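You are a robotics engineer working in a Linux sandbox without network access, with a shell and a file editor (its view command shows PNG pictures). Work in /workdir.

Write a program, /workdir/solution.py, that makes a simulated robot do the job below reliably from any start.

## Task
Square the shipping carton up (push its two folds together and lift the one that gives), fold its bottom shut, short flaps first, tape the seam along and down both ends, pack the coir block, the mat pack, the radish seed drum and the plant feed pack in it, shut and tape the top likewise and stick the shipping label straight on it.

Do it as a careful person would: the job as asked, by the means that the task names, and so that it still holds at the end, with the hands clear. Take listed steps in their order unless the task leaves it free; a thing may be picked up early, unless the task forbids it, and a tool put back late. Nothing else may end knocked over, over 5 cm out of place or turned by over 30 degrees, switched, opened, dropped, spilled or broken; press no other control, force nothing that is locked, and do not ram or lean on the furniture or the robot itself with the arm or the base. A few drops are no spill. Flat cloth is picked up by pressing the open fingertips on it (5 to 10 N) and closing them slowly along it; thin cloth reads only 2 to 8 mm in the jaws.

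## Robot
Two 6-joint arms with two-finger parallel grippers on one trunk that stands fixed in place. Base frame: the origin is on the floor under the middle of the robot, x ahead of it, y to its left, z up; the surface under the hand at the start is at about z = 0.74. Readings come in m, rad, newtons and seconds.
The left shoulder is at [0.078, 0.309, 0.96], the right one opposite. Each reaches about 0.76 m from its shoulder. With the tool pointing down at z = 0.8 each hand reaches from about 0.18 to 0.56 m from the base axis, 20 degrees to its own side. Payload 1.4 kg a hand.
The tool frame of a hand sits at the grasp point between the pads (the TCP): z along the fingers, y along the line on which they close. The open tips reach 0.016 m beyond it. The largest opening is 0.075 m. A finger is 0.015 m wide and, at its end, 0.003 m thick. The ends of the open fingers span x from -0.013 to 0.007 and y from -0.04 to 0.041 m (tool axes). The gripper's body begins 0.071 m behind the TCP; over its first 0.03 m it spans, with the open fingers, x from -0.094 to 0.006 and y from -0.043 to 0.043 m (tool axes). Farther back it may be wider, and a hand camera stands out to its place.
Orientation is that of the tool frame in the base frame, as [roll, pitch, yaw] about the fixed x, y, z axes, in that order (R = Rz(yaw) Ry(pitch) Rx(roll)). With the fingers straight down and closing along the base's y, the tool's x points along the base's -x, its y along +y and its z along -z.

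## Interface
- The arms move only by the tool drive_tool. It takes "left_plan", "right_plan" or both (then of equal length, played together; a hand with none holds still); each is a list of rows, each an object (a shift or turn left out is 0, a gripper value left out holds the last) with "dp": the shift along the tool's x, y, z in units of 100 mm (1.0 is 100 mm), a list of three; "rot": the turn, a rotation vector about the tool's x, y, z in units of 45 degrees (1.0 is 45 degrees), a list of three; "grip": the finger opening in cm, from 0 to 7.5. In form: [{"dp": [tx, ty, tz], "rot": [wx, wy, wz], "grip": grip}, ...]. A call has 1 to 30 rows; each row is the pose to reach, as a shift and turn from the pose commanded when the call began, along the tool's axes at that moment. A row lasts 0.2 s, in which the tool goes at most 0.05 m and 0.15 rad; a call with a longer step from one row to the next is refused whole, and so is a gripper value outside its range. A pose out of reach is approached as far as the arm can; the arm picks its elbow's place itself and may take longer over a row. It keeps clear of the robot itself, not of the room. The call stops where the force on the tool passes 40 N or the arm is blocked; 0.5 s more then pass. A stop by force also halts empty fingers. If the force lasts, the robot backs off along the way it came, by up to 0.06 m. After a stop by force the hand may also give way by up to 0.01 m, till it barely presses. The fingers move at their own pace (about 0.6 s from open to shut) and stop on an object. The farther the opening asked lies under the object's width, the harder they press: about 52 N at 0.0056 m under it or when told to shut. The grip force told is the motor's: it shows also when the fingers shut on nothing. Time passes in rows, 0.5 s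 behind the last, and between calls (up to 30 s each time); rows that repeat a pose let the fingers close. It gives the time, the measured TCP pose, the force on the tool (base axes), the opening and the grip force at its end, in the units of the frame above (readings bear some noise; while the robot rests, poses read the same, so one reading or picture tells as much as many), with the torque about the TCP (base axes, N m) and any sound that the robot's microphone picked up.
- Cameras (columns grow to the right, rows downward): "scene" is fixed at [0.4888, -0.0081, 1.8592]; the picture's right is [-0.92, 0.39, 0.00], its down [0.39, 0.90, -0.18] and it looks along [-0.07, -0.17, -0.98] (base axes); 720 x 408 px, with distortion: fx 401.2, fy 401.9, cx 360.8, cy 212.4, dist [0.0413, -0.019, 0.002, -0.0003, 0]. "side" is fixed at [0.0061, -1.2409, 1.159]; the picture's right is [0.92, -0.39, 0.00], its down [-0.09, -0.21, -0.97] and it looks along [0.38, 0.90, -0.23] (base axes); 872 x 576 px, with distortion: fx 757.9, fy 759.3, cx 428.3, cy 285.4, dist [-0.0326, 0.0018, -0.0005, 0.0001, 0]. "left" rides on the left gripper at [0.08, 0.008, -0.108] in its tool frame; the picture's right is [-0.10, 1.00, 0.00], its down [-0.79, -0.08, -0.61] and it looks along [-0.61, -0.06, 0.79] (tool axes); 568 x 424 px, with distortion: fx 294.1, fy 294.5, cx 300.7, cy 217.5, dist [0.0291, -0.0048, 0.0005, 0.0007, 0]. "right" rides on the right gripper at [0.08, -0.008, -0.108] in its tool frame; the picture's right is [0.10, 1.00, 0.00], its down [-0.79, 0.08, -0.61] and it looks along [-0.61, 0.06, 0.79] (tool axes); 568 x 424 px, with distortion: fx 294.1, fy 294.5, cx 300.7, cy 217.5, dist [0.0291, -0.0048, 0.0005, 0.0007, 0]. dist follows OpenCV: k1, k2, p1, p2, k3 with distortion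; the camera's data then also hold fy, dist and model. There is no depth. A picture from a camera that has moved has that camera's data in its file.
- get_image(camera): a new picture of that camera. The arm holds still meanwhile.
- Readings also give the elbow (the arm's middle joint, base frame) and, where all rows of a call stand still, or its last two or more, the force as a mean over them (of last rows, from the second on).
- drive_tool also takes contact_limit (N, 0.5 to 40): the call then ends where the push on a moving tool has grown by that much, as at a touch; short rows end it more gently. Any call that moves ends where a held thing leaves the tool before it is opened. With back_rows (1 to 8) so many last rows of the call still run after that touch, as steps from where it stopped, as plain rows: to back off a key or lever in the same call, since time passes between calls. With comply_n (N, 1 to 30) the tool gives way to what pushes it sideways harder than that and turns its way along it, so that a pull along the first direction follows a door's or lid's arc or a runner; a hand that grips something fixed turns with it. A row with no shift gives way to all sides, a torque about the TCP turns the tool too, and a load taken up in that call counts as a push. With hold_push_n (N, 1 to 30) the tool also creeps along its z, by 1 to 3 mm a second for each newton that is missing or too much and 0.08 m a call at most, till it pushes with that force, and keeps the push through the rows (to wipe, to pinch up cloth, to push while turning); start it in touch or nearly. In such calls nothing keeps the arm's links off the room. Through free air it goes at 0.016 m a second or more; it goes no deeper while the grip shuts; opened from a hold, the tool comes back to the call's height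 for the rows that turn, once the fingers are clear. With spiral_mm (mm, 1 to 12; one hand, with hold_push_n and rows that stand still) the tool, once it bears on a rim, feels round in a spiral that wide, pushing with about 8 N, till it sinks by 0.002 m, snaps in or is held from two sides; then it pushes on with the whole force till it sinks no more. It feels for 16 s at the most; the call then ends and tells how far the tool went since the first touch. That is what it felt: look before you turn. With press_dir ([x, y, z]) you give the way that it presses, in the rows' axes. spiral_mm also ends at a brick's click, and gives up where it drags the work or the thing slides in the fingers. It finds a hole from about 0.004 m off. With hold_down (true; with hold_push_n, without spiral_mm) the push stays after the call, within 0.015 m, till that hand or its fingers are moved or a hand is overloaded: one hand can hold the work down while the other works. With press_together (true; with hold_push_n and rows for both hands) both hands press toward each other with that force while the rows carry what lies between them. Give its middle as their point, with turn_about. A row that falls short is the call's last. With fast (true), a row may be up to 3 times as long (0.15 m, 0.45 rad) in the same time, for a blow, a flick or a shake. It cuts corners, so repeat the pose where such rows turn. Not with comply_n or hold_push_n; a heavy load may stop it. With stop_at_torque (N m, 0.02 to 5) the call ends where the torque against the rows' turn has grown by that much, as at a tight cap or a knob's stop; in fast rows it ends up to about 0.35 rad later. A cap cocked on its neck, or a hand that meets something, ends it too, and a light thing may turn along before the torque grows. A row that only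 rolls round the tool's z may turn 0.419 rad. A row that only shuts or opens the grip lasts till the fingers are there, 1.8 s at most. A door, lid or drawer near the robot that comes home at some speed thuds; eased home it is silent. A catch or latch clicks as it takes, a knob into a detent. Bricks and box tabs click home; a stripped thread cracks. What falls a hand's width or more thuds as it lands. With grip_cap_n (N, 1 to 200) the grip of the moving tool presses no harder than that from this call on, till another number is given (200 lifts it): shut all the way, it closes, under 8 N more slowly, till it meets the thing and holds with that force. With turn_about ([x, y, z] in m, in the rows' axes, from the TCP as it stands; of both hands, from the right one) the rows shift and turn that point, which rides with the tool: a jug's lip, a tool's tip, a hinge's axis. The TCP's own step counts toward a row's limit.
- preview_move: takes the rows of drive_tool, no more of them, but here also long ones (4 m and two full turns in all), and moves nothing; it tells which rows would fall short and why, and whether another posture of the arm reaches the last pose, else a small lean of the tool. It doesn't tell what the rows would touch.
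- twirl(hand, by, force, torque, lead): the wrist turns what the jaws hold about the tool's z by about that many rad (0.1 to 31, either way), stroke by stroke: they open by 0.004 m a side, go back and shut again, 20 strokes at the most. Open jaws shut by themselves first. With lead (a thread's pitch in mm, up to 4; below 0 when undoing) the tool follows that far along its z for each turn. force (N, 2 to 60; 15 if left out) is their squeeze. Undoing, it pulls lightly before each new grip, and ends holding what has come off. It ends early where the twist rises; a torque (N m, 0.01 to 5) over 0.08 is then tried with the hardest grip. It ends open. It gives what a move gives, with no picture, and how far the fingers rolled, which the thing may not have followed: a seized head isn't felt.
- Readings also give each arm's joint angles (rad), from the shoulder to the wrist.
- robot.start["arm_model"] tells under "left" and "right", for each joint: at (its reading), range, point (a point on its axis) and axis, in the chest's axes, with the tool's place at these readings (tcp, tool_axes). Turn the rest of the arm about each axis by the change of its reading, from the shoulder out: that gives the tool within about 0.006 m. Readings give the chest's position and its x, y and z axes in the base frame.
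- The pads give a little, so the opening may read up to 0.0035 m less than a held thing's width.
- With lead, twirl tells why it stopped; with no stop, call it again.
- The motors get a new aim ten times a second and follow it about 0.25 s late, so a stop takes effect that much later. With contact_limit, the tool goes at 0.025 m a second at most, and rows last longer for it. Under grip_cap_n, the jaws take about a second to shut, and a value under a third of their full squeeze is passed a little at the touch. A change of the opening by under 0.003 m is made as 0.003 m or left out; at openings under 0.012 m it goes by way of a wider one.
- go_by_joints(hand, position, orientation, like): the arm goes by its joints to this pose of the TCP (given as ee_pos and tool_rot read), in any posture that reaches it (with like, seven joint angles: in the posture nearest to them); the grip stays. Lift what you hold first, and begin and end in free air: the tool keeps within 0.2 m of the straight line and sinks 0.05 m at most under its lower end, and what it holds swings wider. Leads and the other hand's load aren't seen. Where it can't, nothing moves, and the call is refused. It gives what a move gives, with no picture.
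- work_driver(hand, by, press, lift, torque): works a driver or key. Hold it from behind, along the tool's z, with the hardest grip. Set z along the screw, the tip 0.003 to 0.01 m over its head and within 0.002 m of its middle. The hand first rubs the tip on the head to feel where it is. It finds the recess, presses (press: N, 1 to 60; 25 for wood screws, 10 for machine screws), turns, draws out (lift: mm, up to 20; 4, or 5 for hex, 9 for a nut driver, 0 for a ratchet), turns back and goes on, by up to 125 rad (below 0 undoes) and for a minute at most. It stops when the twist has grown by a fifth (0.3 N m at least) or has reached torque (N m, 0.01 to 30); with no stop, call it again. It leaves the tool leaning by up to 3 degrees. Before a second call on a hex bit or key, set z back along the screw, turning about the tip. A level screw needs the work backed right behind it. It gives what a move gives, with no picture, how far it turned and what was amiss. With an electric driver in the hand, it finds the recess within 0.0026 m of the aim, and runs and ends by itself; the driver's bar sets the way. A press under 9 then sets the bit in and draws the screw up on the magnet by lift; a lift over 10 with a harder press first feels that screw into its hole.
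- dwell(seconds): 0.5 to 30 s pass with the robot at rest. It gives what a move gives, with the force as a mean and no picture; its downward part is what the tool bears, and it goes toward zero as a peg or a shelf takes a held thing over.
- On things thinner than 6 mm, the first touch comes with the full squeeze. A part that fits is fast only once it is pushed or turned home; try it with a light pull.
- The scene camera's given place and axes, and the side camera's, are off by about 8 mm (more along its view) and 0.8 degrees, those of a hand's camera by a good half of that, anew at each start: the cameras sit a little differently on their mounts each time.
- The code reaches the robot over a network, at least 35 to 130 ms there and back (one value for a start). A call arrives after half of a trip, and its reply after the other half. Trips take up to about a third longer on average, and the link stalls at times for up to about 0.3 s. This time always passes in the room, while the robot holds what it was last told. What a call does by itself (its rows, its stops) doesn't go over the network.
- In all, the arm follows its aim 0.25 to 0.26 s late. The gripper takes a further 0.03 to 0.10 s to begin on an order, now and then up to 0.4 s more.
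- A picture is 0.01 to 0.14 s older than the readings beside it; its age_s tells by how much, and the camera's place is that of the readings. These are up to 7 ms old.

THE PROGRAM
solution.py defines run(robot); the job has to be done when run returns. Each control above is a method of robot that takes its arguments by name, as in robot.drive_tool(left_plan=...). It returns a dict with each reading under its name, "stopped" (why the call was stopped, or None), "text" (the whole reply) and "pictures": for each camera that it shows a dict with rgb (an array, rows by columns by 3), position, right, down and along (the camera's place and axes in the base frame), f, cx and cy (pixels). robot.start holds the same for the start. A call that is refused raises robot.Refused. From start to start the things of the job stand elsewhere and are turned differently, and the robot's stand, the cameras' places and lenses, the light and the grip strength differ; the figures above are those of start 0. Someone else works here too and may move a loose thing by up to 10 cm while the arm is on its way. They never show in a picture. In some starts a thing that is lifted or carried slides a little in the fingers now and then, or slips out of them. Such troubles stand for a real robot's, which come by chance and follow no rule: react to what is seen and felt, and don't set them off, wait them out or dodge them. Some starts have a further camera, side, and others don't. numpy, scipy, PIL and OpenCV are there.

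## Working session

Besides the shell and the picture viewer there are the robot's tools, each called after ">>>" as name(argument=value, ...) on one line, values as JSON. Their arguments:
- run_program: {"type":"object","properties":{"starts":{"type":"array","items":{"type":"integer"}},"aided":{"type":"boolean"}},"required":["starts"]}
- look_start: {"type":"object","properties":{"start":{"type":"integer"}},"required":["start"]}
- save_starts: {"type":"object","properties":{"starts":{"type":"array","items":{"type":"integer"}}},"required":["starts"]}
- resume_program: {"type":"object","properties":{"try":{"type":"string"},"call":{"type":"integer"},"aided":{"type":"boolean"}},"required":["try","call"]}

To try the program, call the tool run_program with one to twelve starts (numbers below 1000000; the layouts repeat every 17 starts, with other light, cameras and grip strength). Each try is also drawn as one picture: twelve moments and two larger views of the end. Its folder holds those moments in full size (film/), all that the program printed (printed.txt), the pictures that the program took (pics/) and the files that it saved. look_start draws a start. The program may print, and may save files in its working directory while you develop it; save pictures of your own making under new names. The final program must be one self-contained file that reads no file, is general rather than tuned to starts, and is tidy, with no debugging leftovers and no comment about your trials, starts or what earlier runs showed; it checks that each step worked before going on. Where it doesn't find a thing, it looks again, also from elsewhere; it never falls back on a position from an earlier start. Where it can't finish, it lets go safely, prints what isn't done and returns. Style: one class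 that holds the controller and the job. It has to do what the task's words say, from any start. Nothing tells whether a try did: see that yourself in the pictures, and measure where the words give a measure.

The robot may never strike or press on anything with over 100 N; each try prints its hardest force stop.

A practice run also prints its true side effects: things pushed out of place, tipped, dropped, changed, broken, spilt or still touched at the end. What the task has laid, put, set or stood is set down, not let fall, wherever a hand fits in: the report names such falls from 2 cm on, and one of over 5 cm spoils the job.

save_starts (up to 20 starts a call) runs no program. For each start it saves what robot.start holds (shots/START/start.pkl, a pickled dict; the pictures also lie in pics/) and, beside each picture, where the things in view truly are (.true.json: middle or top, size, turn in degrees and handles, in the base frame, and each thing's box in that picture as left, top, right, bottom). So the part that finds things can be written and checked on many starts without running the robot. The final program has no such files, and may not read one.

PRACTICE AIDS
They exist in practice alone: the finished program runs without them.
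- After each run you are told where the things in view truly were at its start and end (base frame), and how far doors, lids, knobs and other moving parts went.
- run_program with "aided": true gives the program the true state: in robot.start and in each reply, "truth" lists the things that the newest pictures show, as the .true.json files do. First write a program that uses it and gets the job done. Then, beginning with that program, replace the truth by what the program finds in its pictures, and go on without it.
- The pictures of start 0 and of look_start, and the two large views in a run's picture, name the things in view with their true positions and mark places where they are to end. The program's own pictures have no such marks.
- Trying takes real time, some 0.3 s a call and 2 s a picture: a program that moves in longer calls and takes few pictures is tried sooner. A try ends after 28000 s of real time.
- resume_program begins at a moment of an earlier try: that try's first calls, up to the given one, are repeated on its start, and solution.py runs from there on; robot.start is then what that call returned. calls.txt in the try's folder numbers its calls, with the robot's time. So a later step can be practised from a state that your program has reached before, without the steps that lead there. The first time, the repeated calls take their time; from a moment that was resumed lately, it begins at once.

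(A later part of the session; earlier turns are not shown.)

```bash
cd /workdir && cat src/50_find.py src/80_job.py
```

```text
    # ------------------------------------------------------------ finding the things

    def spot(self, name, views, reach=None, leeway=0.0):
        """Looks for a thing in pictures, anywhere or within reach of where it last was. Gives the best match and notes it, if it is sure."""
        known = self.things.get(name)
        others = [box for other, thing in (self.things | self.packed).items() if name not in (other, "carton") for box in solid(thing)]
        views = [changed(view, nearness=nearness(view, others)) for view in views]

        def allowed(p):
            on_table = self.inside_table(p, (0.02, 0.2)) > 0 if self.table and name not in ("table", "leaflet") else p[:, 0] > 0
            return on_table & (norm(p - known.p) < reach) if reach else on_table

        def match(size, looks, doubt=0.0):
            best = search(views, looks, self.table_z + {"gun": 0.029, "carton": 0.006}.get(name, 0),
                          allowed, range(-60, 61, 8) if name in ("table", "leaflet") else range(0, 360, 15))
            return changed(best, kind=name, size=size, score=best.score - doubt, angle=2, flaps={})

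        tipped = fallen_looks(name) if name in GOODS and name in self.fallen else []
        found = max([match(GOODS.get(name), LOOKS[name])] + [match(*way, 0.1) for way in tipped], key=lambda best: best.score)
        found.sure = found.score > SURE[name] + 0.06 * bool(leeway) and found.seen > (0.2 if name in ("table", "leaflet") else 0.7)
        log('   spot', self.tell_spot(name, found, found.sure))
        if found.sure and name == "table":
            self.table = found
        elif found.sure and not (leeway and norm(found.p - known.p) < leeway + 0.15 * (1 - found.seen)):
            self.things[name] = found
        return found

    def spot_best(self, name, *sets, **options):
        return any(self.spot(name, views, **options).sure for views in sets)

    def hunt(self, name):
        """Looks for a thing from above, and with the hands' cameras at whatever is like it and all over the table."""
        self.stow(*SIDE)
        views, seen = [self.look("scene")], []
        guess = self.things[name].p if name in self.things else vec(0.4, {"gun": -0.5, "feeder": 0.4}.get(name, 0), self.table_z)
        unseen = sorted((vec(*arm_foot(hand)[:2], self.table_z) + far * rot(Z, side * azimuth)[:, 0] for (hand, side), (far, azimuth)
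                         in product(SIDE.items(), ((0.4, -40), (0.6, -20), (0.3, 0), (0.55, 15), (0.42, 40), (0.38, 70)))),
                        key=lambda point: -norm(point - guess)) + [guess]
        while unseen:
            found = self.spot(name, views if self.mounts["scene"].any() else views[-1:])
            checked = any(norm(found.p - point) < 0.1 for point in seen)
            half_hidden = checked and 0.3 < found.seen <= 0.7 and found.score > SURE[name] and norm(found.p - guess) < 0.012
            if half_hidden or found.sure and (checked or name not in GOODS):
                return
            seen.append(found.p if seen and found.score > 0.55 and not checked else unseen.pop())
            hand = self.nearer_hand(seen[-1])
            with suppress(Trouble):
                self.stow(OTHER[hand])
                self.aim_camera(hand, seen[-1], -Z if self.in_carton(seen[-1]) else seen[-1] - arm_foot(hand) - 0.5 * Z, 0.38)
                views.append(self.look(hand))
        self.fallen.add(name)
        raise Trouble(f"the {name} is nowhere to be seen")

    def in_carton(self, point):
        return bool(self.taped) and all(np.abs((point - self.lid().p) @ self.lid().R)[:2] < (LENGTH / 2, WIDTH / 2))

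    @staticmethod
    def nearer_hand(point):
        return "left" if point[1] > 0 else "right"

    def reach_to(self, point):
        return norm((point - arm_foot(self.nearer_hand(point)))[:2])

    def survey(self):
        """Finds everything on the table, and calibrates arms and cameras on the flat carton."""
        self.stow(*SIDE)
        views = [self.first_view, self.look("scene")]
        for name in LOOKS:
            self.spot(name, views)
        if "carton" not in self.things:
            self.hunt("carton")
        for hand in SIDE:
            for way in self.survey_poses(hand, 12):
                with suppress(Trouble):
                    self.travel(**{hand: way})
                    views.append(self.look(hand))
            self.stow(hand)
        for _ in range(2):
            self.orient_flat_carton(views)
            fit = self.calibrate(views)
        log('   calibrated', fit)
        if fit < 0.6:
            raise Trouble("the pictures of the flat carton do not agree")
        missing = [name for name in LOOKS if name != "carton" and not self.spot_best(name, views[:2], views)]
        for name in missing:
            self.things.pop(name, None)
            self.hunt(name)
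        for name in ("gun", "feeder"):
            along = (self.things[name].p - self.table.p) @ self.table.R[:, 1]
            self.table.p = self.table.p + np.sign(along) * max(abs(along) + 0.08 - TABLE[1] / 2, 0) * self.table.R[:, 1]

    def orient_flat_carton(self, views):
        """The slit between the upper flaps lies off the middle, away from the fold that gives."""
        carton = self.things["carton"]
        slits = vec(*product(np.linspace(0.02, 0.04, 21), (-0.11, -0.09, -0.07, 0.07, 0.09, 0.11), (0.005,))).reshape(21, 6, 3)
        depth = np.zeros(2)
        for view, k in product(views, (0, 1)):
            pixels = project(view, carton.p + slits @ (carton.R @ rot(Z, 180 * k)).T)
            if sample(view.open, pixels).all() and (view.camera == "scene" or self.mounts[view.camera].any()):
                light = sample(view.tints[..., 0], pixels).mean(1)
                depth[k] += np.median(light) - light.min()
        log('   slit', depth)
        self.things["carton"] = changed(carton, R=carton.R @ rot(Z, 180 * (depth[0] > depth[1])))

    def fit_carton(self, views, guess, reaches):
        """Fits the carton's place, squareness and loose flaps to its outline. Its score is the share of the outline that shows."""
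        loose = [(wall, end) for wall in WALLS for end in (-1, 1) if end not in self.taped and guess.angle > 5]
        spread = np.r_[0.03, 0.03, 0.002, 15, 0.5 if self.taped or guess.angle < 5 else 15, [6] * len(loose)]
        others = [box for name, thing in self.things.items() if name != "carton" for box in solid(thing)]

        def model(x):
            carton = changed(guess, R=rot(Z, x[3]) @ guess.R, angle=guess.angle + x[4])
            low = min(plate.centre @ carton.R[2] - np.abs(carton.R[2] @ plate.axes) @ plate.half
                      for key, plate in carton_plates(carton).items() if key in WALLS or key in loose and abs(carton.R[2, 1]) > 0.5)
            carton.p = vec(*guess.p[:2], self.table_z - low + CARD * (bool(self.taped) and carton.R[2, 1] > 0.5)) + x[:3]
            carton.flaps = guess.flaps | {key: guess.flaps.get(key, 0) + turn for key, turn in zip(loose, x[5:])}
            return carton, placed(carton_plates(carton).values(), carton.p, carton.R)

        def misses(x):
            boxes = model(x)[1]
            return np.concatenate([((project(view, spots(boxes, which, local)) - found) * normal).sum(1)
                                   for view, which, local, found, normal in matches])

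        x = np.zeros(len(spread))
        for reach in reaches:
            boxes, matches, count = model(x)[1], [], 1
            for view in views:
                which, local, normal = outline(view, boxes)
                points = spots(boxes, which, local)
                pixels = project(view, points)
                offset, fall = find_steps(view, pixels, normal, reach if view.camera in SIDE else max(reach / 2.5, 3))
                shown = ~behind(view.p, points, others) & (sample(view.open, pixels + vec(-5, 0, 5)[:, None, None] * normal).min(0) > 0.5)
                good, count = shown & (fall > 0.18), count + shown.sum()
                matches.append((view, which[good], local[good], (pixels + offset[:, None] * normal)[good], normal[good]))
            x = improve(misses, x, spread, reach / 4, 0.15)
        return changed(model(x)[0], score=np.sum(np.abs(misses(x)) < 2) / count, count=count)

    def scan_flap(self, views, carton, key):
        """The angle at which the free edges of a flap show, if that is clearly another than the one assumed."""
        others = placed([plate for other, plate in carton_plates(carton).items() if other != key], carton.p, carton.R)
        places = np.vstack([np.linspace((-0.9, 1, 0), (0.9, 1, 0), 16), *[np.linspace((side, -0.2, 0), (side, 0.9, 0), 6) for side in (-1, 1)]])
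        assumed, angles, scores = carton.flaps[key], np.arange(-60, 96, 2), []
        for angle in angles:
            flap = placed([carton_plates(changed(carton, flaps={key: angle}))[key]], carton.p, carton.R)[0]
            points, along = flap.centre + places * (1, key[1], 1) * flap.half @ flap.axes.T, flap.axes.T[[0] * 16 + [1] * 12]
            weights = [sample(view.open, project(view, points)) * ~behind(view.p, points, others) for view in views]
            scores.append((np.sum(np.multiply(weights, [edginess(view, points, along) for view in views])) + 4) / (np.sum(weights) + 12))
        needed = max(np.max(scores, where=np.abs(angles - assumed) < 7, initial=0) + 0.12, 0.71 if assumed > 75 else 0.57)
        return angles[np.argmax(scores)] if max(scores) > needed else assumed

    def find_carton(self, views, before):
        """Finds the carton as the last step should have left it or, failing that, as it may be instead."""
        expected, reaches = self.things["carton"], (24, 14, 8, 5, 3)

        def anywhere(guess, some=views):
            points = np.vstack([lattice(plate._replace(half=plate.half * (0.93, 0.93, 0)), 3)[::3] for plate in carton_plates(guess).values()])
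            found = search(some, [("card", points @ guess.R.T)], guess.p[2], lambda p: norm(p - guess.p) < (0.2 if best.score > 0.3 else 0.35), range(-90, 90, 10))
            return self.fit_carton(views, changed(guess, p=found.p, R=found.R @ guess.R) if found.score else guess, reaches)

        best = self.fit_carton(views, expected, reaches)
        if best.score < 0.75:
            guesses = [expected, before]
            if abs(expected.R[2, 2]) > 0.5:
                guesses += [changed(expected, angle=angle, p=vec(*expected.p[:2], self.table_z + CARD + WIDTH / 2 * sin(angle))) for angle in (20, 40, 60)]
            fits = [best, self.fit_carton(views, before, reaches), *map(anywhere, guesses)]
            if max(fit.score for fit in fits) < 0.65:
                fits += [anywhere(guess, views[-1:]) for guess in guesses]
                fits += [self.fit_carton(views, changed(guess, p=guess.p + vec(x, y, 0)), (50, 35, *reaches))
                         for guess, x, y in product((expected, before), *[(-0.06, 0, 0.06)] * 2)]
            log('   guesses', [round(fit.score, 2) for fit in fits[:7]], max(fit.score for fit in fits))
            best = max(fits, key=lambda fit: fit.score + 0.03 * (fit is fits[0]))
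        end = round(best.R[2, 1])
        if end and end not in self.taped:
            covered = min(best.flaps[wall, end] for wall in LONG) > 35
            flaps = best.flaps | {(wall, end): self.scan_flap(views, best, (wall, end)) for wall in (LONG if covered else WALLS)}
            best = best if flaps == best.flaps else self.fit_carton(views, changed(best, flaps=flaps), reaches[2:])
        log('   carton', self.tell_carton(best))
        if best.score < 0.45:
            raise Trouble("the carton is not to be made out")
        self.things["carton"] = best

    def watch(self, hand):
        self.aim_camera(hand, self.things["carton"].p, vec(0.4, -0.65 * SIDE[hand], -0.65), 0.36)

    def observe(self, before):
        """Looks at the carton from both sides and from above, and finds the loose things anew."""
        for hand in sorted(SIDE, key=lambda hand: self.aim(hand).p[2]):
            self.watch(hand)
        views = [self.look(camera) for camera in self.mounts]
        self.find_carton(views, before)
        for name in ("gun", *GOODS):
            if name in self.things:
                near = [view for view in views[:-1] if norm(view.p - self.things[name].p) < 0.5]
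                self.spot_best(name, views[-1:], near + views[-1:], reach=0.16, leeway=0.025)
        if self.peeled:
            self.label = self.find_label(views)
        return views

    def confirm(self, name, *hands):
        """Just before hands meet a thing, looks whether it is still there."""
        known = self.things[name]
        if self.rehearsal:
            return known
        views = [self.look(camera) for camera in (*hands, "scene")]
        if name == "carton":
            found = self.fit_carton(views, known, (10, 5, 3))
            log('   confirm', self.tell_carton(found))
            alarms = self.tries.pop(name, 0)
            if found.count > 40 and (found.score < 0.35 - 0.06 * alarms or norm(found.p - known.p) > 0.01 + 0.006 * alarms):
                self.tries[name] = alarms + 1
                raise Trouble("the carton has moved")
            return known
        found = trace(views[0], known) if name in GOODS else None
        log('   confirm', found and self.tell_spot(name, changed(found, seen=1), found.score > 0.85))
        if found and found.score > 0.85:
            self.things[name] = found
        elif not self.spot(name, views, 0.16).sure:
            self.tries[name] += 1
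            if self.tries[name] % 2:
                self.missed = name
                raise Trouble(f"the {name} is not where it was")
        elif norm(self.things[name].p - known.p) > 0.02 or np.any(self.things[name].size != known.size):
            raise Trouble(f"the {name} has moved")
        return self.things[name]

    # ------------------------------------------------------------ the job

    def squaring_steps(self, goal):
        for _ in range(2):
            if not np.allclose(np.c_[goal.p, goal.R], np.c_[self.things["carton"].p, self.things["carton"].R], atol=0.005):
                self.lay_out(goal)
        if goal.angle < 68:
            self.square_up()
        self.carry_carton(-1, self.work.spot, -90)

    def closing_steps(self, work):
        self.note("carton", Record(kind="carton", angle=88, flaps={}, p=vec(*work.spot, self.table_z + HEIGHT / 2 + FLAP), R=rot(Z, -90) @ rot(X, -90)))
        for end in (-1, 1):
            self.fold_flaps()
            self.carry_carton(end, work.spot, work.yaw)
            if norm(self.things["carton"].p[:2] - work.spot) > 0.01:
                raise Trouble("the carton cannot be turned there")
            self.fold_flaps()
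            self.stow("right")
            self.bear_gun(WORKING_GRASP)
            self.hold_flaps()
            self.tape_seam()
            self.unload("right")
            if end < 0:
                self.tumble(work)
                self.tumble(work)
                self.carry_carton(1, work.spot, -90)
        gun = self.things["gun"]
        gaps = [box_distance(gun.p + GUN_BALLS[:, :3] @ gun.R.T, box) - GUN_BALLS[:, 3] for box in solid(self.things["carton"])]
        self.rehearsal.gap = min(self.rehearsal.gap, np.min(gaps) - 0.015)

    def plan_work(self):
        """Chooses where and how turned the carton is to be closed, by going through the steps in thought."""
        choices = sorted(product((0.425, 0.41, 0.44), np.arange(-0.21, 0.1, 0.03), (0, -5, 5)),
                         key=lambda c: abs(c[0] - 0.425) + abs(c[1] + 0.025) + abs(c[2]) / 250)
        self.zones["work"] = best = cheapest(lambda work: self.rehearse(Packer.closing_steps, work),
                                             [Record(spot=vec(x, y), yaw=np.clip(-21 + 100 * y, -36, -22) + turn) for x, y, turn in choices], 1.7)
        self.work = best.choice
        log('   work', self.work.spot, self.work.yaw, best.cost, best.room, best.gap, best.apart, best.why)

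    def plan_squaring(self):
        """Chooses where to square the carton: where it lies if that will do, else as near there as may be."""
        carton = self.things["carton"]

        def effort(goal):
            return norm(goal.p - carton.p) / 0.2 + abs(wrap(heading(goal.R[:, 0]) - heading(carton.R[:, 0]))) / 60

        goals = [changed(carton, p=vec(x, side * y, carton.p[2]), R=rot(Z, side * yaw))
                 for x, y, yaw, side in product((0.34, 0.37, 0.4, 0.43, 0.46), np.arange(0, 0.3, 0.04), range(80, 121, 10), (-1, 1))]
        goals = [goal for goal in goals if all(self.inside_table(goal.p + np.outer((-0.22, 0, 0.22), goal.R[:, 0])) > (0.03, 0.07, 0.03))]
        goals = [carton] + sorted((goal for goal in goals if effort(goal) > 0.2), key=effort)[:200]
        bonus = 1.5 * self.tries["sliding the carton"] + 5 * (carton.angle > 5)
        self.zones["squaring"] = best = cheapest(lambda goal: self.rehearse(Packer.squaring_steps, goal, effort(goal) / 2 or -bonus), goals, 1)
        log('   squaring', best.choice.p, heading(best.choice.R[:, 0]), effort(best.choice), best.cost, best.room, best.gap, best.apart, best.why)
        return best.choice

    def tape(self, end, reach):
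        """Presses the long flaps down, tapes the seam and looks whether the strip reaches far enough down."""
        self.take_gun(WORKING_GRASP)
        self.hold_flaps()
        if self.tape_seam():
            self.taped.add(end)
        self.stow("left", outward=20)
        self.put_down("right", self.arms["right"].load.thing)
        if self.strip_reach(self.observe(self.things["carton"])) < reach:
            self.taped.discard(end)

    def next_step(self):
        """What has to be done now, going by what was last seen: its name, the method and its arguments."""
        if any(arm.load for arm in self.arms.values()):
            return "emptying the hands", self.recover
        carton, gun, end = self.things["carton"], self.things["gun"], 1 if self.taped else -1
        part = "top" if end > 0 else "bottom"

        def angles(walls):
            return [carton.flaps.get((wall, end), 0) for wall in walls]

        def folded(walls):
            return min(angles(walls)) > (35 if walls is LONG else 66)

        if len(self.taped) < 2:
            self.zones.pop("squaring", None)
            lying = abs(carton.R[2, 2]) > 0.5 and not self.taped
            goal = self.plan_squaring() if lying else carton
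            parking = self.plan_parking()
            for name in self.in_the_way():
                if push := self.plan_push(name):
                    return f"pushing the {name} nearer", self.push_nearer, name, push
                return f"moving the {name} aside", self.relocate, name
            if parking is not gun:
                return "laying the tape gun ready", self.shift_gun, parking
            if goal is not carton:
                return "sliding the carton", self.lay_out, goal
            if lying and carton.angle < 68:
                return "squaring the carton", self.square_up, self.tries["squaring the carton"] % 3 != 1
            if end * carton.R[2, 1] < 0.5 and abs(carton.R[2, 2]) < 0.5:
                task = f"tipping the carton onto its {'end' if abs(carton.R[2, 1]) > 0.5 else 'bottom'}"
                return task, self.tumble, self.work, 90, (0, 4, -4, 7, -7)[self.tries[task] % 5]
            yaw = self.work.yaw if folded(SHORT) else -90
            astray = norm(carton.p[:2] - self.work.spot) / 0.012 + abs(wrap(heading(carton.R[:, 0]) - yaw, 180)) / 6
            setting, standing = f"setting the carton straight, {part} up", f"standing the carton {part} up at {yaw:.0f} degrees"
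            taping = f"taping the {part}"
            if folded(LONG) and astray > (4 if self.tries[taping] < 2 else 1.5) and self.tries[setting] <= 2 * self.tries[standing]:
                return setting, self.tumble, self.work, 0
            if end * carton.R[2, 1] < 0.5 or astray > (2.5 if folded(SHORT) and not folded(LONG) else 4):
                return standing, self.carry_carton, end, self.work.spot, yaw
            if max(angles(LONG)) > 7 + 2 * self.tries[f"opening the {part}"] and min(angles(SHORT)) < 15:
                return f"opening the {part}", self.spread_flaps
            for name in SLOTS:
                if name in self.things and self.in_carton(self.things[name].p):
                    self.packed[name] = self.things.pop(name)
                if name in self.things and end > 0:
                    self.zones.clear()
                    return f"packing the {name}", self.lay_flat if self.things[name].size[2] > 0.07 else self.pack, name
            if not folded(LONG):
                return f"folding the {part}'s {'long' if folded(SHORT) else 'short'} flaps", self.fold_flaps
            return taping, self.tape, end, 0.05 - 0.008 * self.tries[taping]
        if norm(gun.p - self.gun_home.p) > 0.02 or gun.R[:, 0] @ self.gun_home.R[:, 0] < cos(8):
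            return "putting the tape gun back", self.shift_gun, self.gun_home
        if not self.label:
            return "sticking the label on", self.stick_label
        if not self.pressed:
            return "pressing the label on", self.press_label, self.nearer_hand(self.label.p), self.label.p
        return None

    def recover(self):
        """After a step has gone wrong: sets down what is still held, lets go of the carton and backs away."""
        for hand, arm in sorted(self.arms.items(), key=lambda item: not item[1].load):
            pose = self.pose(hand)
            if arm.load and self.gap(hand) < arm.load.width - 0.012:
                self.missed = arm.load.thing.kind
                self.fallen.add(self.missed)
                self.release(hand, changed(arm.load.thing, p=vec(*pose.p[:2], arm.load.thing.p[2])), 0.03)
            with suppress(Trouble):
                self.move(0.06, **{one: self.pose(one) for one in ([hand] if arm.load else SIDE)})
                if not arm.load:
                    self.unload(hand)
                    self.set_grip(hand, max(self.gap(hand), 0.015))
                self.move(0.06, **{hand: self.raised(hand, pose, 0.085 if 0.1 < pose.p[2] - self.table_z < 0.25 else 0.04)})
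            if not arm.in_step:
                self.resync(hand)
            if arm.load:
                thing = arm.load.thing
                self.put_down(hand, self.free_spot(hand, thing, arm.load).place if thing.kind in GOODS else thing)
        self.stow(*sorted(SIDE, key=lambda hand: -self.aim(hand).p[2]), outward=20)

    def do_job(self):
        try:
            self.persist("surveying the table", self.survey)
            self.mark('cal')
            self.plan_work()
            self.work_on()
            print("The carton is packed, taped and labelled.")
        except Exception as trouble:
            left = {"the bottom": -1 not in self.taped, **{f"packing the {name}": name not in self.packed for name in GOODS},
                    "the top": 1 not in self.taped, "the label": not (self.label and self.pressed)}
            print(f"Stopped, because {trouble}. Not done: {', '.join(filter(left.get, left))}.")
            log('EXC', trouble, self.where(trouble))
        self.attempt("clearing the hands", self.stow, *SIDE)

    def persist(self, task, *step):
        if not any(self.attempt(task, *step) for _ in range(3)):
            raise Trouble(f"{task} does not work")

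    def attempt(self, task, method, *arguments):
        """Does one step; tells whether it went through without trouble."""
        try:
            method(*arguments)
            return True
        except Exception as trouble:
            print(f"While {task}: {trouble}.")
            log('TROUBLE', trouble if isinstance(trouble, Trouble) else 'BUG ' + repr(trouble), self.where(trouble))
        for _ in range(3):
            self.seed += 1
            with suppress(Trouble):
                self.recover()
                break
        return False

    def work_on(self):
        while step := self.next_step():
            task, before = step[0], self.things["carton"]
            self.tries[task] += 1
            if self.tries[task] > 15:
                raise Trouble(f"{task} does not work")
            log('>>', task)
            self.attempt(*step)
            self.persist("looking at the carton", self.observe, before)
            if self.missed:
                self.persist(f"looking for the {self.missed}", self.hunt, self.missed)
                self.missed = None
            self.mark(task)
```

```bash
cd /workdir && cat src/60_carton.py src/10_shapes.py
```

```text
    # ------------------------------------------------------------ squaring and turning the carton

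    def lay_out(self, goal):
        """Slides the lying carton toward a goal: by pressing on it or, if it has opened, by a flap. A wide turn waits till it is there."""
        carton, parts, runs = self.things["carton"], vec(0, 0, 0.25, 0.5, 0.75, 1, 1), {}
        if carton.angle > 15:
            return self.carry_carton(-1 if carton.R[0, 1] > 0 else 1, goal.p[:2], heading(goal.R[:, 0]), upright=False)
        turn = wrap(heading(goal.R[:, 0]) - heading(carton.R[:, 0]))
        turn *= abs(turn) < 70 or norm(goal.p - carton.p) < 0.1
        places, bulge = carton.p + parts[:, None] * (goal.p - carton.p), WIDTH / 2 * sin(max(carton.angle - 2, 0))
        above = vec(0.035 + bulge, *[-bulge] * 5, 0.035 + bulge)
        for hand, side in SIDE.items():
            tips = places + 0.1 * side * rot(Z, (parts - 0.5) * turn)[..., 1] + (0.007 + above)[:, None] * Z
            outward, (tilt, roll) = heading(tips - arm_foot(hand)), grid(range(0, 86, 5), range(-90, 91, 45))
            R = leaning(outward, tilt[:, None], outward + roll[:, None])
            runs[hand] = self.rate(hand, tips - R @ TIP, R, 0.0, ((tilt - 15) / 40) ** 2 + (roll / 90) ** 2,
                                   ("table",), ("carton", "arm"), spare=0.15)[0].ways
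        self.travel(**{hand: run[0]._replace(grip=0.0) for hand, run in runs.items()})
        self.confirm("carton", *SIDE)
        self.move(0.05, **{hand: [run[1], run[1]._replace(push=-9 * Z)] for hand, run in runs.items()})
        self.move(0.06, **{hand: [b._replace(push=3 * unit(b.p - a.p) - 9 * Z) for a, b in zip(run[1:], run[2:-1])]
                           for hand, run in runs.items()})
        self.move(0.06, **{hand: run[-2:] + [self.raised(hand, run[-1], 0.03)] for hand, run in runs.items()})
        self.note("carton", *[changed(carton, p=p, R=rot(Z, part * turn) @ carton.R) for p, part in zip(places, parts) if part])

    def square_up(self, keen=True):
        """Pushes the two folds together, lifts the one that gives, and bends the creases far enough to stay square.

        The fold gives most easily to a fingertip at the very crease (keen); the finger's flank needs more force, but less aim.
        """
        carton = self.things["carton"]
        u, yaw, first = carton.R[:, 0], heading(carton.R[:, 0]), float(carton.angle) if carton.angle > 5 else 2
        stopper, lifter = ("left", "right") if yaw < 0 else ("right", "left")
        fold = vec(*carton.p[:2], self.table_z + CARD) - ((LENGTH + WIDTH * cos(first)) / 2 + 0.01) * u
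        roll, rest, rise, start = wrap(yaw + 90, 180), fold - 0.003 * u, 0.001 if keen else -0.003, max(first, 30)

        def corner(angle):
            return fold + (LENGTH + WIDTH * cos(angle)) * u + WIDTH * sin(angle) * Z

        def opened(angle):
            return changed(carton, angle=angle, p=(fold + corner(angle)) / 2)

        def stop(angle, push=ZERO, off=ZERO):
            return by_tip(rest + off, leaning(yaw, 30 + angle / 7, roll), 0.0, push)

        def astride(angle, push=ZERO, off=ZERO):
            """One finger lies on the back wall, the other pushes the corner."""
            tilt = np.interp(angle, (10, 45, 110, 150), (12, 26, 28, 15))
            R, drop = leaning(yaw, -tilt, roll) @ rot(Y, -min(angle / 3, 15)), 0.06 * sin(tilt)
            beyond = max(-drop * sin(tilt) / cos(tilt), (CARD - (drop - CARD) * cos(angle)) / sin(angle))
            point = corner(angle) + (beyond - 0.03 * cos(tilt)) * u + (CARD - drop / 2) * Z - TIP_RADIUS * R[:, 2]
            return by_tip(point + off, R, 0.06, push)

        def beside(angle, push=ZERO, off=ZERO):
            R = leaning(yaw, -22 if keen else 3, roll) @ rot(Y, -min(angle / 3, 15))
            return by_tip(corner(angle) + (0.003 + angle / 15000) * u + (rise - angle / 15000) * Z + off, R, 0.0, push)

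        def go(speed, stops=(), lifts=(), hold=0):
            ways = {stopper: list(map(ease_stop, stops)), lifter: list(map(ease_lift, lifts))}
            self.move(speed, hold=hold, **{hand: some for hand, some in ways.items() if some})

        def bend(hold, angles, down=0.0, speed=0.05):
            forces = [np.clip(280 / angle, 4, 26) * unit(fold - corner(angle)) for angle in angles]
            go(speed, [stop(angle, -0.9 * (f @ u) * u - 4 * Z) for angle, f in zip(angles, forces)],
               [hold(angle, f - down * angle / 100 * Z) for angle, f in zip(angles, forces)])

        ease_stop = self.easer(stopper, [stop(2, off=0.05 * Z), stop(104)], range(-25, 1, 5))
        ease_lift = self.easer(lifter, [beside(2, off=0.05 * Z + 0.025 * u), beside(90), astride(90), astride(136)], range(-15, 1, 5))
        self.travel(**{stopper: ease_stop(stop(first, off=0.05 * (Z - sin(first) * u))),
                       lifter: ease_lift(beside(first, off=0.05 * Z + 0.025 * u) if first < start else astride(start, off=0.04 * (u + Z)))})
        self.confirm("carton", *SIDE)
        go(0.05, [stop(first, off=0.008 * Z)])
        for sink in (0.004, 0.003, 0.002):
            rest = self.tip(stopper) - sink * Z
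            go(0.05, [stop(first, -4 * Z)])
        if keen and first < 5:
            go(0.05, lifts=[beside(2, -force * Z, 0.025 * u - force / 1500 * Z) for force in (0, 4.5)])
            height = self.tip(lifter)[2] + 0.0095
            rise = height - corner(2)[2]
            for off in np.linspace(0.024, 0.004, 6):
                go(0.04, lifts=[beside(2, off=off * u)])
                rise += 0.7 * (height - self.tip(lifter)[2])
        elif first < start:
            go(0.05, lifts=[beside(first - 1, off=0.025 * u)])
        fold += ((rest - fold) @ u + 0.003) * u
        if first < start:
            go(0.04, [stop(first, 4 * u - 5 * Z)], [beside(first), beside(first, -9 * u)])
            if (self.pose(lifter).p - self.aim(lifter).p) @ u < -0.015:
                raise Trouble("the fingers have missed the fold")
            bend(beside, [first])
            bend(beside, [max(first, 11)], speed=0.02)
            bend(beside, [angle for angle in (15, 20, 30, 45, 60, 75, 90, 104) if angle > first])
            self.wait(6)
            go(0.1, [stop(2, -2 * Z)], [beside(angle, off=off * u) for angle, off in ((90, 0), (75, 0), (60, 0), (45, 0.003), (35, 0.03))])
            go(0.1, lifts=[beside(35, off=0.03 * u + 0.07 * Z), astride(55, off=0.03 * (u + Z))], hold=2)
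        go(0.06, lifts=[astride(start + 8, off=0.022 * u), astride(start, off=0.014 * u)])
        bend(astride, np.linspace(start, 100, 7), 4)
        go(0.1, [stop(60, off=0.05 * Z - 0.025 * u)])
        self.note("carton", *map(opened, (30, 50, 110)))
        self.stow(stopper, outward=35)
        go(0.05, lifts=[astride(angle, -u - 5 * Z) for angle in (112, 124, 136)])
        self.wait(15)
        go(0.06, lifts=[astride(angle, off=off * (u + Z)) for angle, off in ((130, 0), (110, 0.003), (95, 0.006), (85, 0.012), (80, 0.04))])
        self.note("carton", *map(opened, (135, 85)))

    def carry_carton(self, end, spot, yaw, upright=True):
        """Takes the carton by a long flap of one end and stands it, with that end up, at a spot or as nearly so as a hand can."""
        carton = self.things["carton"]
        opening, plates = end * carton.R[:, 1], carton_plates(carton)
        points = np.vstack([lattice(plate) for plate in plates.values()])
        axis, tip = unit(np.cross(opening, Z)), upright * np.arccos(min(opening[2], 1)) / DEG

        def plan(choice):
            (ease, hand, wall, turn), stages = choice, []
            shift, turn = spot + 0.03 * ease * unit(arm_foot(hand)[:2] - spot) - carton.p[:2], turn + SIDE[hand] * min(30 * ease, 40)
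            lifts = vec(0, 0.01, 0.015, 0.015, 0.012, 0, -0.002) + tip / 90 * vec(0, 0.008, 0.015, 0.03, 0.03, 0, 0)
            sags = vec(0, 5, 6, 6, 6, 5, 0) + tip / 90 * vec(13, 7, 3, 2, 1, 1, 0)
            for raised, part, lift, sag in zip((0, 0.3, 0.62, 0.85, 1, 1, 1), (0, 0.1, 0.3, 0.6, 1, 1, 1), lifts, sags):
                R = rot(Z, part * turn) @ rot(axis, raised * tip) @ carton.R
                glide = raised ** 4 * max(lift - 0.012, 0) * unit(R @ plates[wall].centre)
                p = vec(*carton.p[:2] + part * shift - glide[:2], self.table_z + lift - (points @ R[2]).min())
                stages.append(changed(carton, p=p, R=R, flaps=carton.flaps | {(wall, end): carton.flaps.get((wall, end), 0) - sag}))
            flaps = [placed([carton_plates(stage)[wall, end]], stage.p, stage.R)[0] for stage in stages[:1] + stages + stages[-1:]]
            pitch, flip = (a[:, None] for a in grid(range(-25, 71, 5), (0, 180)))
            slant, aside = -end * cos(flip) * pitch, cos(flip) * np.interp(pitch, (25, 50, 70), (0, 0.03, 0.022))
            along = FLAP / 2 + vec(0.035, *[-0.017] * len(stages), 0.03)
            axes = np.array([flap.axes for flap in flaps])
            p = np.array([flap.centre for flap in flaps]) + apply(axes, end * along[:, None] * Y + aside[..., None] * X)
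            p[:, :2] += carton.p - stages[0].p - tip / 9000 * Z
            cost = (slant[:, 0] / 50) ** 2 + (carton.flaps.get((wall, end), 0) / 20) ** 2 + abs(turn) / 180 + ease * (1.5 if tip > 45 else 6)
            best = self.rate(hand, p, axes @ rot(Z, slant) @ rot(X, 90 * end) @ rot(Z, flip), 0.04, cost, ignore=("carton", "arm"))[0]
            return changed(best, hand=hand, stages=stages)

        grasps = list(product(SIDE, [wall for wall in LONG if carton.R[2] @ plates[wall].centre > -0.03],
                              wrap(yaw - heading(carton.R[:, 0]) + vec(0, 180))))
        best = cheapest(lambda ease: cheapest(plan, [(ease, *grasp) for grasp in grasps]), (0, 1, 3), 2.5)
        log('   carry', best.hand, best.index // 2 * 5 - 25, best.index % 2, best.cost, best.room, best.gap, best.stages[-1].p)
        hand, (before, first, *ways, after) = best.hand, best.ways
        self.make_way(OTHER[hand], best.balls)
        self.travel(**{hand: before._replace(grip=0.04)})
        self.confirm("carton", hand)
        self.move(0.06, **{hand: first})
        self.set_grip(hand, 0)
        if self.gap(hand) < 0.001 and not self.rehearsal:
            raise Trouble("the flap is not in the fingers")
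        for way in ways[:-2]:
            self.move(0.1, **{hand: way})
        self.note("carton", *best.stages)
        self.move(0.04, **{hand: ways[-2:]})
        self.set_grip(hand, 0.04)
        self.move(**{hand: after})

    def tumble(self, work, turn=90, twist=0):
        """Squeezes the carton between its long walls and sets it at the work's spot, turned about the line between the hands.

        Two fingertips of the right hand drive it, the left hand is the pivot. They hold only if they stand nearly square on the card.
        """
        carton, parts = self.things["carton"], vec(0, 0, 0, 0.22, 0.5, 0.78, 1, 1, 1)
        yaw, late = wrap(heading(carton.R[:, 2]) - 45, 180) - 45, vec(0, 0, 0, 0.04, 0.12, 0.3, 0.6, 1, 1)
        frames = rot(Z, yaw + parts * ((150 * work.spot[1] - 14 if turn else work.yaw) - yaw))
        turned, across = frames @ rot(Y, parts * turn) @ frames[0].T @ carton.R, frames[..., 1]
        points = np.vstack([lattice(plate) for plate in carton_plates(carton).values()])
        lows = (turned @ points.T)[:, 2].min(1) - vec(0, 0, *[0.02] * 5, -0.002, -0.002)
        spot = work.spot + turn / 90 * max(-0.4 * work.spot[1] - 0.012, 0) * frames[-1, :2, 0]
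        middles = np.c_[carton.p[:2] + parts[:, None] * (spot - carton.p[:2]), self.table_z - lows]
        axles, reach = middles + 0.012 * turned[..., 1], (WIDTH / 2 + CARD + TIP_RADIUS + vec(0.025, *[0] * 7, 0.025)[:, None]) * across
        limits = {"ignore": ("carton", "arm"), "ample": 0.025, "spare": 0.25}
        start, first, last = (a[:, None] for a in grid(range(50, 91, 5), range(6, 27, 2), range(10, 31, 4)))
        R = frames @ rot(Y, start + parts * turn) @ rot(X, twist - 90) @ rot(Y, first + (last - first) * late)
        drive = self.rate("right", axles - reach - R @ TIP, R, 0.075, ((first / 14) ** 5 + (last / 18 - 1) ** 2)[:, 0], **limits)[0]
        way, tilt, roll, dip = (a[:, None] for a in grid(range(-90, -40, 10), range(40, 90, 10), range(0, 360, 15), (0, 15)))
        R = leaning(way, tilt - dip * late, roll)
        effort, R = (4 * R[:, 0, 1, 1]) ** 2 + (3 * R[:, 0, 1, 0] + 0.6) ** 2 + dip[:, 0] / 60, frames @ R
        pivot = self.rate("left", axles + reach - R @ TIP, R, 0.0, effort, **limits)[0]
        log('turn', start[drive.index], first[drive.index], last[drive.index], drive.room, drive.gap, -across[0] @ pivot.ways[0].R, dip[pivot.index], pivot.room, pivot.gap)

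        def ways(begin, end, force=0.0):
            return {hand: [Way(way.p, way.R, grip, -force * out) for way, out in zip(plan.ways, SIDE[hand] * across)][begin:end]
                    for hand, plan, grip in (("left", pivot, 0.0), ("right", drive, 0.075))}

        self.travel(**{hand: way for hand, (way,) in ways(0, 1).items()})
        self.confirm("carton", *SIDE)
        self.settle(*SIDE)
        for speed, *stage in (0.04, 1, 2, 12), (0.08, 2, 5, 12), (0.08, 5, 7, 12), (0.05, 7, 8, 12), (0.04, 7, 8), (0.06, 8, 9):
            self.move(speed, **ways(*stage))
        self.note("carton", *[changed(carton, p=p + 0.002 * Z, R=R) for p, R in zip(middles[1:-1], turned[1:-1])])

    # ------------------------------------------------------------ folding

    def lid(self):
        """The upper face of the standing carton: its middle, and axes along the seam (away), to its left and up."""
        carton = self.things["carton"]
        yaw = wrap(heading(carton.R[:, 0]) + 45, 180) - 45
        p, R = carton.p + (HEIGHT + CARD) / 2 * Z, rot(Z, yaw)
        return Record(p=p, R=R, yaw=yaw, end=1 if carton.R[2, 1] > 0 else -1, at=lambda *local: p + R @ vec(*local))

    def wall_toward(self, way):
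        carton = self.things["carton"]
        return max(WALLS, key=lambda wall: way @ carton.R @ carton_plates(carton)[wall].axes[:, 2])

    def with_flap(self, wall, angle):
        carton = self.things["carton"]
        return changed(carton, flaps={**carton.flaps, (wall, self.lid().end): angle})

    def on_flap(self, wall, angle, radius=0.055, off=0.0):
        """Where a fingertip is that touches a flap folded by angle, and the way that it pushes."""
        carton, end = self.with_flap(wall, angle), self.lid().end
        flap = placed([carton_plates(carton)[wall, end]], carton.p, carton.R)[0]
        return flap.centre + flap.axes @ vec(0, end * (radius - FLAP / 2), 0.006 + off), -flap.axes[:, 2]

    def fold_pair(self, walls, starts, deepest, force, way_at):
        """Both hands lead opposite flaps round their creases as hard as the card needs. The slower one gets the longer lever."""
        slower = first = min(starts.values())
        rises = vec(*[self.aim(hand).p[2] - self.pose(hand).p[2] for hand in walls])
        for stroke in range(14):
            target, ways, angles, lags = min(max(slower, first) + (22 if stroke else 12), deepest), {}, [], []
            for (hand, wall), rise in zip(walls.items(), rises):
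                push = force * min((target - first) / 25, 1) * self.on_flap(wall, (slower + 2 * target) / 3)[1]
                ways[hand] = way_at(hand, max(target, starts[hand]), 0, rise * max(cos(target), 0))._replace(push=push)
            self.move(0.05, **ways)
            for hand, wall in walls.items():
                aim, (hinge, inward) = max(target, starts[hand]), self.on_flap(wall, 0, 0, -0.006)
                arm = self.on_flap(wall, aim)[0] + self.pose(hand).p - ways[hand].p - hinge
                angles.append(np.arctan2(arm @ inward, arm[2]) / DEG + 6)
                lags.append(aim - angles[-1])
            slower, force = min(angles), np.clip(force + np.clip((max(lags) + np.mean(lags)) / 20, -1, 1.5), 2, 16)
            rises = np.clip(rises + (lags - np.mean(lags)) / 1000, -0.012, 0.012)
            log('   fold', np.round(angles), force, rises * 1000)
            if np.ptp(lags) > 25 or np.mean(angles) > deepest + 25:
                raise Trouble("a hand has lost its flap")
            if np.mean(angles) > deepest - max(5, 2.5 * (force - 7)):
                return
        raise Trouble("the flaps do not fold")

    def fold_flaps(self):
        """Folds the flaps on the left and right and holds them there a while, since the card springs back.

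        Each flap starts between open jaws, where the outer pad pushes it without sliding.
        """
        walls = {hand: self.wall_toward(side * Y) for hand, side in SIDE.items()}
        short = walls["left"] in SHORT
        deepest, seconds = (146 if self.packed else 156, 15) if short else (92, 10)
        starts = {hand: self.things["carton"].flaps.get((wall, self.lid().end), 0) for hand, wall in walls.items()}

        def plain(hand, angle, off=0.0, up=0.0):
            inward, side = heading(self.on_flap(walls[hand], 0)[1]), SIDE[hand]
            tilt = np.interp(angle, (100, 160), (18, 0)) if short else np.interp(angle, (15, 50), (18, 48))
            grip = np.interp(angle, (92, 110) if short else (64, 86), (0.04, 0)) * (up < 0.05)
            R = leaning(inward, tilt, inward + 90 * side) @ rot(Y, angle / 12 - 22)
            apart = ZERO if short else 0.015 * min(angle / 45, 1) * rot(Z, inward - 90)[:, 0]
            point = self.on_flap(walls[hand], angle, np.interp(angle, (90, 146), (0.06, 0.054)), off - 0.003)[0]
            return by_tip(point + up * Z - grip / 2 * side * R[:, 1] + apart, R, grip)

        def way_at(hand, *where):
            return eased[hand](plain(hand, *where))

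        eased = {hand: self.easer(hand, [plain(hand, 0, 0.015, 0.045), plain(hand, 50), plain(hand, deepest), plain(hand, deepest / 3, 0, 0.05)],
                                  range(-25, 16, 5), range(-20, 21, 10), range(-10, 11, 5)) for hand in SIDE}
        self.travel(**{hand: way_at(hand, start, 0.015, 0.045) for hand, start in starts.items()})
        self.confirm("carton", *SIDE)
        self.move(0.06, **{hand: way_at(hand, start, 0.015) for hand, start in starts.items()})
        self.fold_pair(walls, starts, deepest, 4.5 if short else 6.5, way_at)
        self.wait(seconds)
        self.move(0.08, **{hand: [way_at(hand, 0.7 * deepest)._replace(grip=0.0), way_at(hand, deepest / 3, 0, 0.05)] for hand in SIDE})
        for wall in walls.values():
            self.things["carton"] = changed(self.with_flap(wall, 0.6 * deepest), angle=88)

    def spread_flaps(self):
        """Bends the long flaps back from within, since they bar the short ones if they lean inward."""
        carton, ways = self.things["carton"], {}
        for hand, side in SIDE.items():
            wall = max(LONG, key=lambda wall: self.on_flap(wall, 0)[1] @ vec(-side, -side, 0))
            start = carton.flaps[wall, self.lid().end]
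            tips = np.array([self.on_flap(wall, angle, 0.06, off)[0] + up * Z for angle, off, up in
                             ((start, -0.026, 0.045), (start, -0.026, 0), (-16 - start / 4, -0.012, 0), (0, -0.02, 0), (0, -0.02, 0.045))])
            tilt, roll = grid(range(15, 50, 10), range(0, 360, 15))
            R = leaning(-90 * side, tilt[:, None], roll[:, None] + 0 * tips[:, 0])
            ways[hand] = self.rate(hand, tips - R @ TIP, R, 0.0, ((tilt - 35) / 20) ** 2 + sin(roll + 90 * side) ** 2, ("carton",))[0].ways
            ways[hand][2] = ways[hand][2]._replace(push=-3 * self.on_flap(wall, 0)[1])
            self.travel(**{hand: ways[hand][0]._replace(grip=0.0)})
        self.confirm("carton", *SIDE)
        self.move(0.05, **{hand: run[1:3] for hand, run in ways.items()})
        self.wait(8)
        self.move(0.06, **{hand: run[3:] for hand, run in ways.items()})
        for wall in LONG:
            self.things["carton"] = self.with_flap(wall, 0)

    def hold_flaps(self):
        """The left hand presses both long flaps down, one finger on each."""
        lid, carton = self.lid(), self.things["carton"]
        walls = [self.wall_toward(side * lid.R[:, 1]) for side in (1, -1)]
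        start = min(np.mean([carton.flaps[wall, lid.end] for wall in walls]), 60)

        def way_at(angle, force, up=0.0):
            a, b = (self.on_flap(wall, angle, 0.058)[0] for wall in walls)
            return by_tip((a + b) / 2 - 0.03 * lid.R[:, 0] + up * Z, lid.R @ leaning(0, 25, 0), min(norm(a - b) - 0.004, 0.075), -force * Z)

        ways = [way_at(start, 0, 0.03)._replace(grip=0.075)] + [way_at(start + part * (90 - start), 20 * part) for part in np.linspace(0, 1, 4)]
        above, *ways = map(self.easer("left", ways, range(-40, 11, 5), range(-20, 21, 10), range(-10, 11, 5)), ways)
        self.travel(left=above)
        self.confirm("carton", "left")
        self.sight_roller()
        self.move(0.04, left=ways)
        self.things["carton"] = changed(carton, flaps=carton.flaps | {(wall, lid.end): 90 for wall in WALLS})


# ---------------------------------------------------------------- the things

LENGTH, WIDTH, HEIGHT, CARD, FLAP = 0.21, 0.15, 0.101, 0.0035, 0.0765
WALLS = ("front", "right", "back", "left")
LONG, SHORT = WALLS[::2], WALLS[1::2]
GOODS = {"coir block": vec(0.085, 0.052, 0.032), "mat pack": vec(0.095, 0.05, 0.028),
         "radish seed drum": vec(0.05, 0.05, 0.044), "plant feed pack": vec(0.04, 0.04, 0.042)}
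SLOTS = {"mat pack": (-0.066, -0.012), "coir block": (0.066, -0.015), "radish seed drum": (0, 0.028), "plant feed pack": (0, -0.034)}
ROLL, ROLLER, ROLLER_RADIUS = vec(0.125, 0.026, 0), vec(0.234, -0.034, 0), 0.012
GUN_BALLS = np.vstack([np.linspace((-0.05, 0, 0, 0.018), (0.06, 0, 0, 0.018), 4), (0.19, -0.01, 0, 0.029), (0.222, -0.028, 0, 0.028),
                       [(*ROLL + 0.03 * rot(Z, angle)[:, 0], 0.029) for angle in range(0, 360, 45)]])
WORKING_GRASP, GRASP_STIFFNESS, TAPE_FORCE = Way(0.035 * X, leaning(0, 10, 180)), 32, 7.5
TABLE, LABEL, FEEDER = vec(0.7, 1.2), vec(0.114, 0.076), vec(0.118, 0.12, 0.075)


def carton_plates(carton):
    """Walls and flaps in the carton's axes: x along the seam, y from bottom to top, z from front to back.

    Each plate has its x along the crease, its y toward the top and its z outward.
    """
    lean = WIDTH * vec(cos(carton.angle), 0, sin(carton.angle))
    corners = np.array([ZERO, LENGTH * X, LENGTH * X + lean, lean]) - (LENGTH * X + lean) / 2
    plates = {}
    for k, wall in enumerate(WALLS):
        a, b = corners[k], corners[(k + 1) % 4]
        axes = np.column_stack([unit(a - b), Y, np.cross(unit(a - b), Y)])
        middle, half = (a + b) / 2 + CARD / 2 * axes[:, 2], vec(norm(a - b) / 2, HEIGHT / 2 - 0.004 * (k % 2), CARD / 2)
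        plates[wall] = Box(middle, half, axes)
        for end in (-1, 1):
            folded = axes @ rot(X, -end * carton.flaps.get((wall, end), 0))
            plates[wall, end] = Box(middle + end * (half[1] * Y + FLAP / 2 * folded[:, 1]),
                                    vec(half[0] - 0.003, FLAP / 2, CARD / 2), folded)
    return plates


def tape_track(at):
    """The roller's way up the far wall, along the seam and down the near wall, measured from the lid's middle.

    Gives the roller's axis, the way ahead, the way into the card and the lean of the gun's handle.
    """
    end, radius = 0.0985, 0.022
    bend = radius * np.pi / 2
    R = rot(Y, np.interp(at, (-end - bend, -end, end, end + bend), (90, 0, 0, -90)))
    point = radius * R[:, 2] - np.clip(at, -end, end) * X - (0.008 + max(abs(at) - end - bend, 0)) * Z
    return point, -R[:, 0], -R[:, 2], np.interp(at, (-0.02, end + 0.02), (-5, 45))


def solid(thing):
    """Boxes that fill a thing. A carton has its origin in its middle, the gun in its handle, the rest on the table."""
    if thing.kind == "carton":
        boxes = carton_plates(thing).values()
        if thing.angle < 5:
            boxes = [Box(ZERO, vec((LENGTH + WIDTH) / 2, HEIGHT / 2 + FLAP, 0.006), EYE)]
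    elif thing.kind == "gun":
        boxes = [Box(ZERO, vec(0.061, 0.011, 0.017), EYE), Box(ROLL, vec(0.05, 0.05, 0.029), EYE),
                 Box(vec(0.2, -0.02, 0), vec(0.048, 0.018, 0.029), rot(Z, -25))]
    elif thing.kind == "leaflet":
        boxes = [Box(vec(0.095, 0, 0.132), vec(0.163, 0.21, 0.004), rot(Y, -55)),
                 Box(vec(0.12, 0, 0.04), vec(0.075, 0.21, 0.04), EYE)]
    elif thing.kind == "feeder":
        boxes = [Box(0.0375 * Z, vec(0.06, 0.06, 0.0375), EYE), Box(vec(-0.07, 0, 0.075), vec(0.014, 0.038, 0.001), EYE)]
    else:
        boxes = [Box(thing.size[2] / 2 * Z, thing.size / 2, EYE)]
    return placed(boxes, thing.p, thing.R)


def changed(thing, **changes):
    return Record(**{**vars(thing), **changes})


def cheapest(plan, choices, enough=0):
    """The cheapest of the plans that can be made for the choices, or the first one that is cheap enough."""
    plans, fault = [], Trouble("there is no room")
    for choice in choices:
        try:
            plans.append(plan(choice))
        except Trouble as trouble:
            fault = trouble
        if plans and plans[-1].cost < enough:
            break
    if not plans:
        raise fault
    return min(plans, key=lambda made: made.cost)
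```

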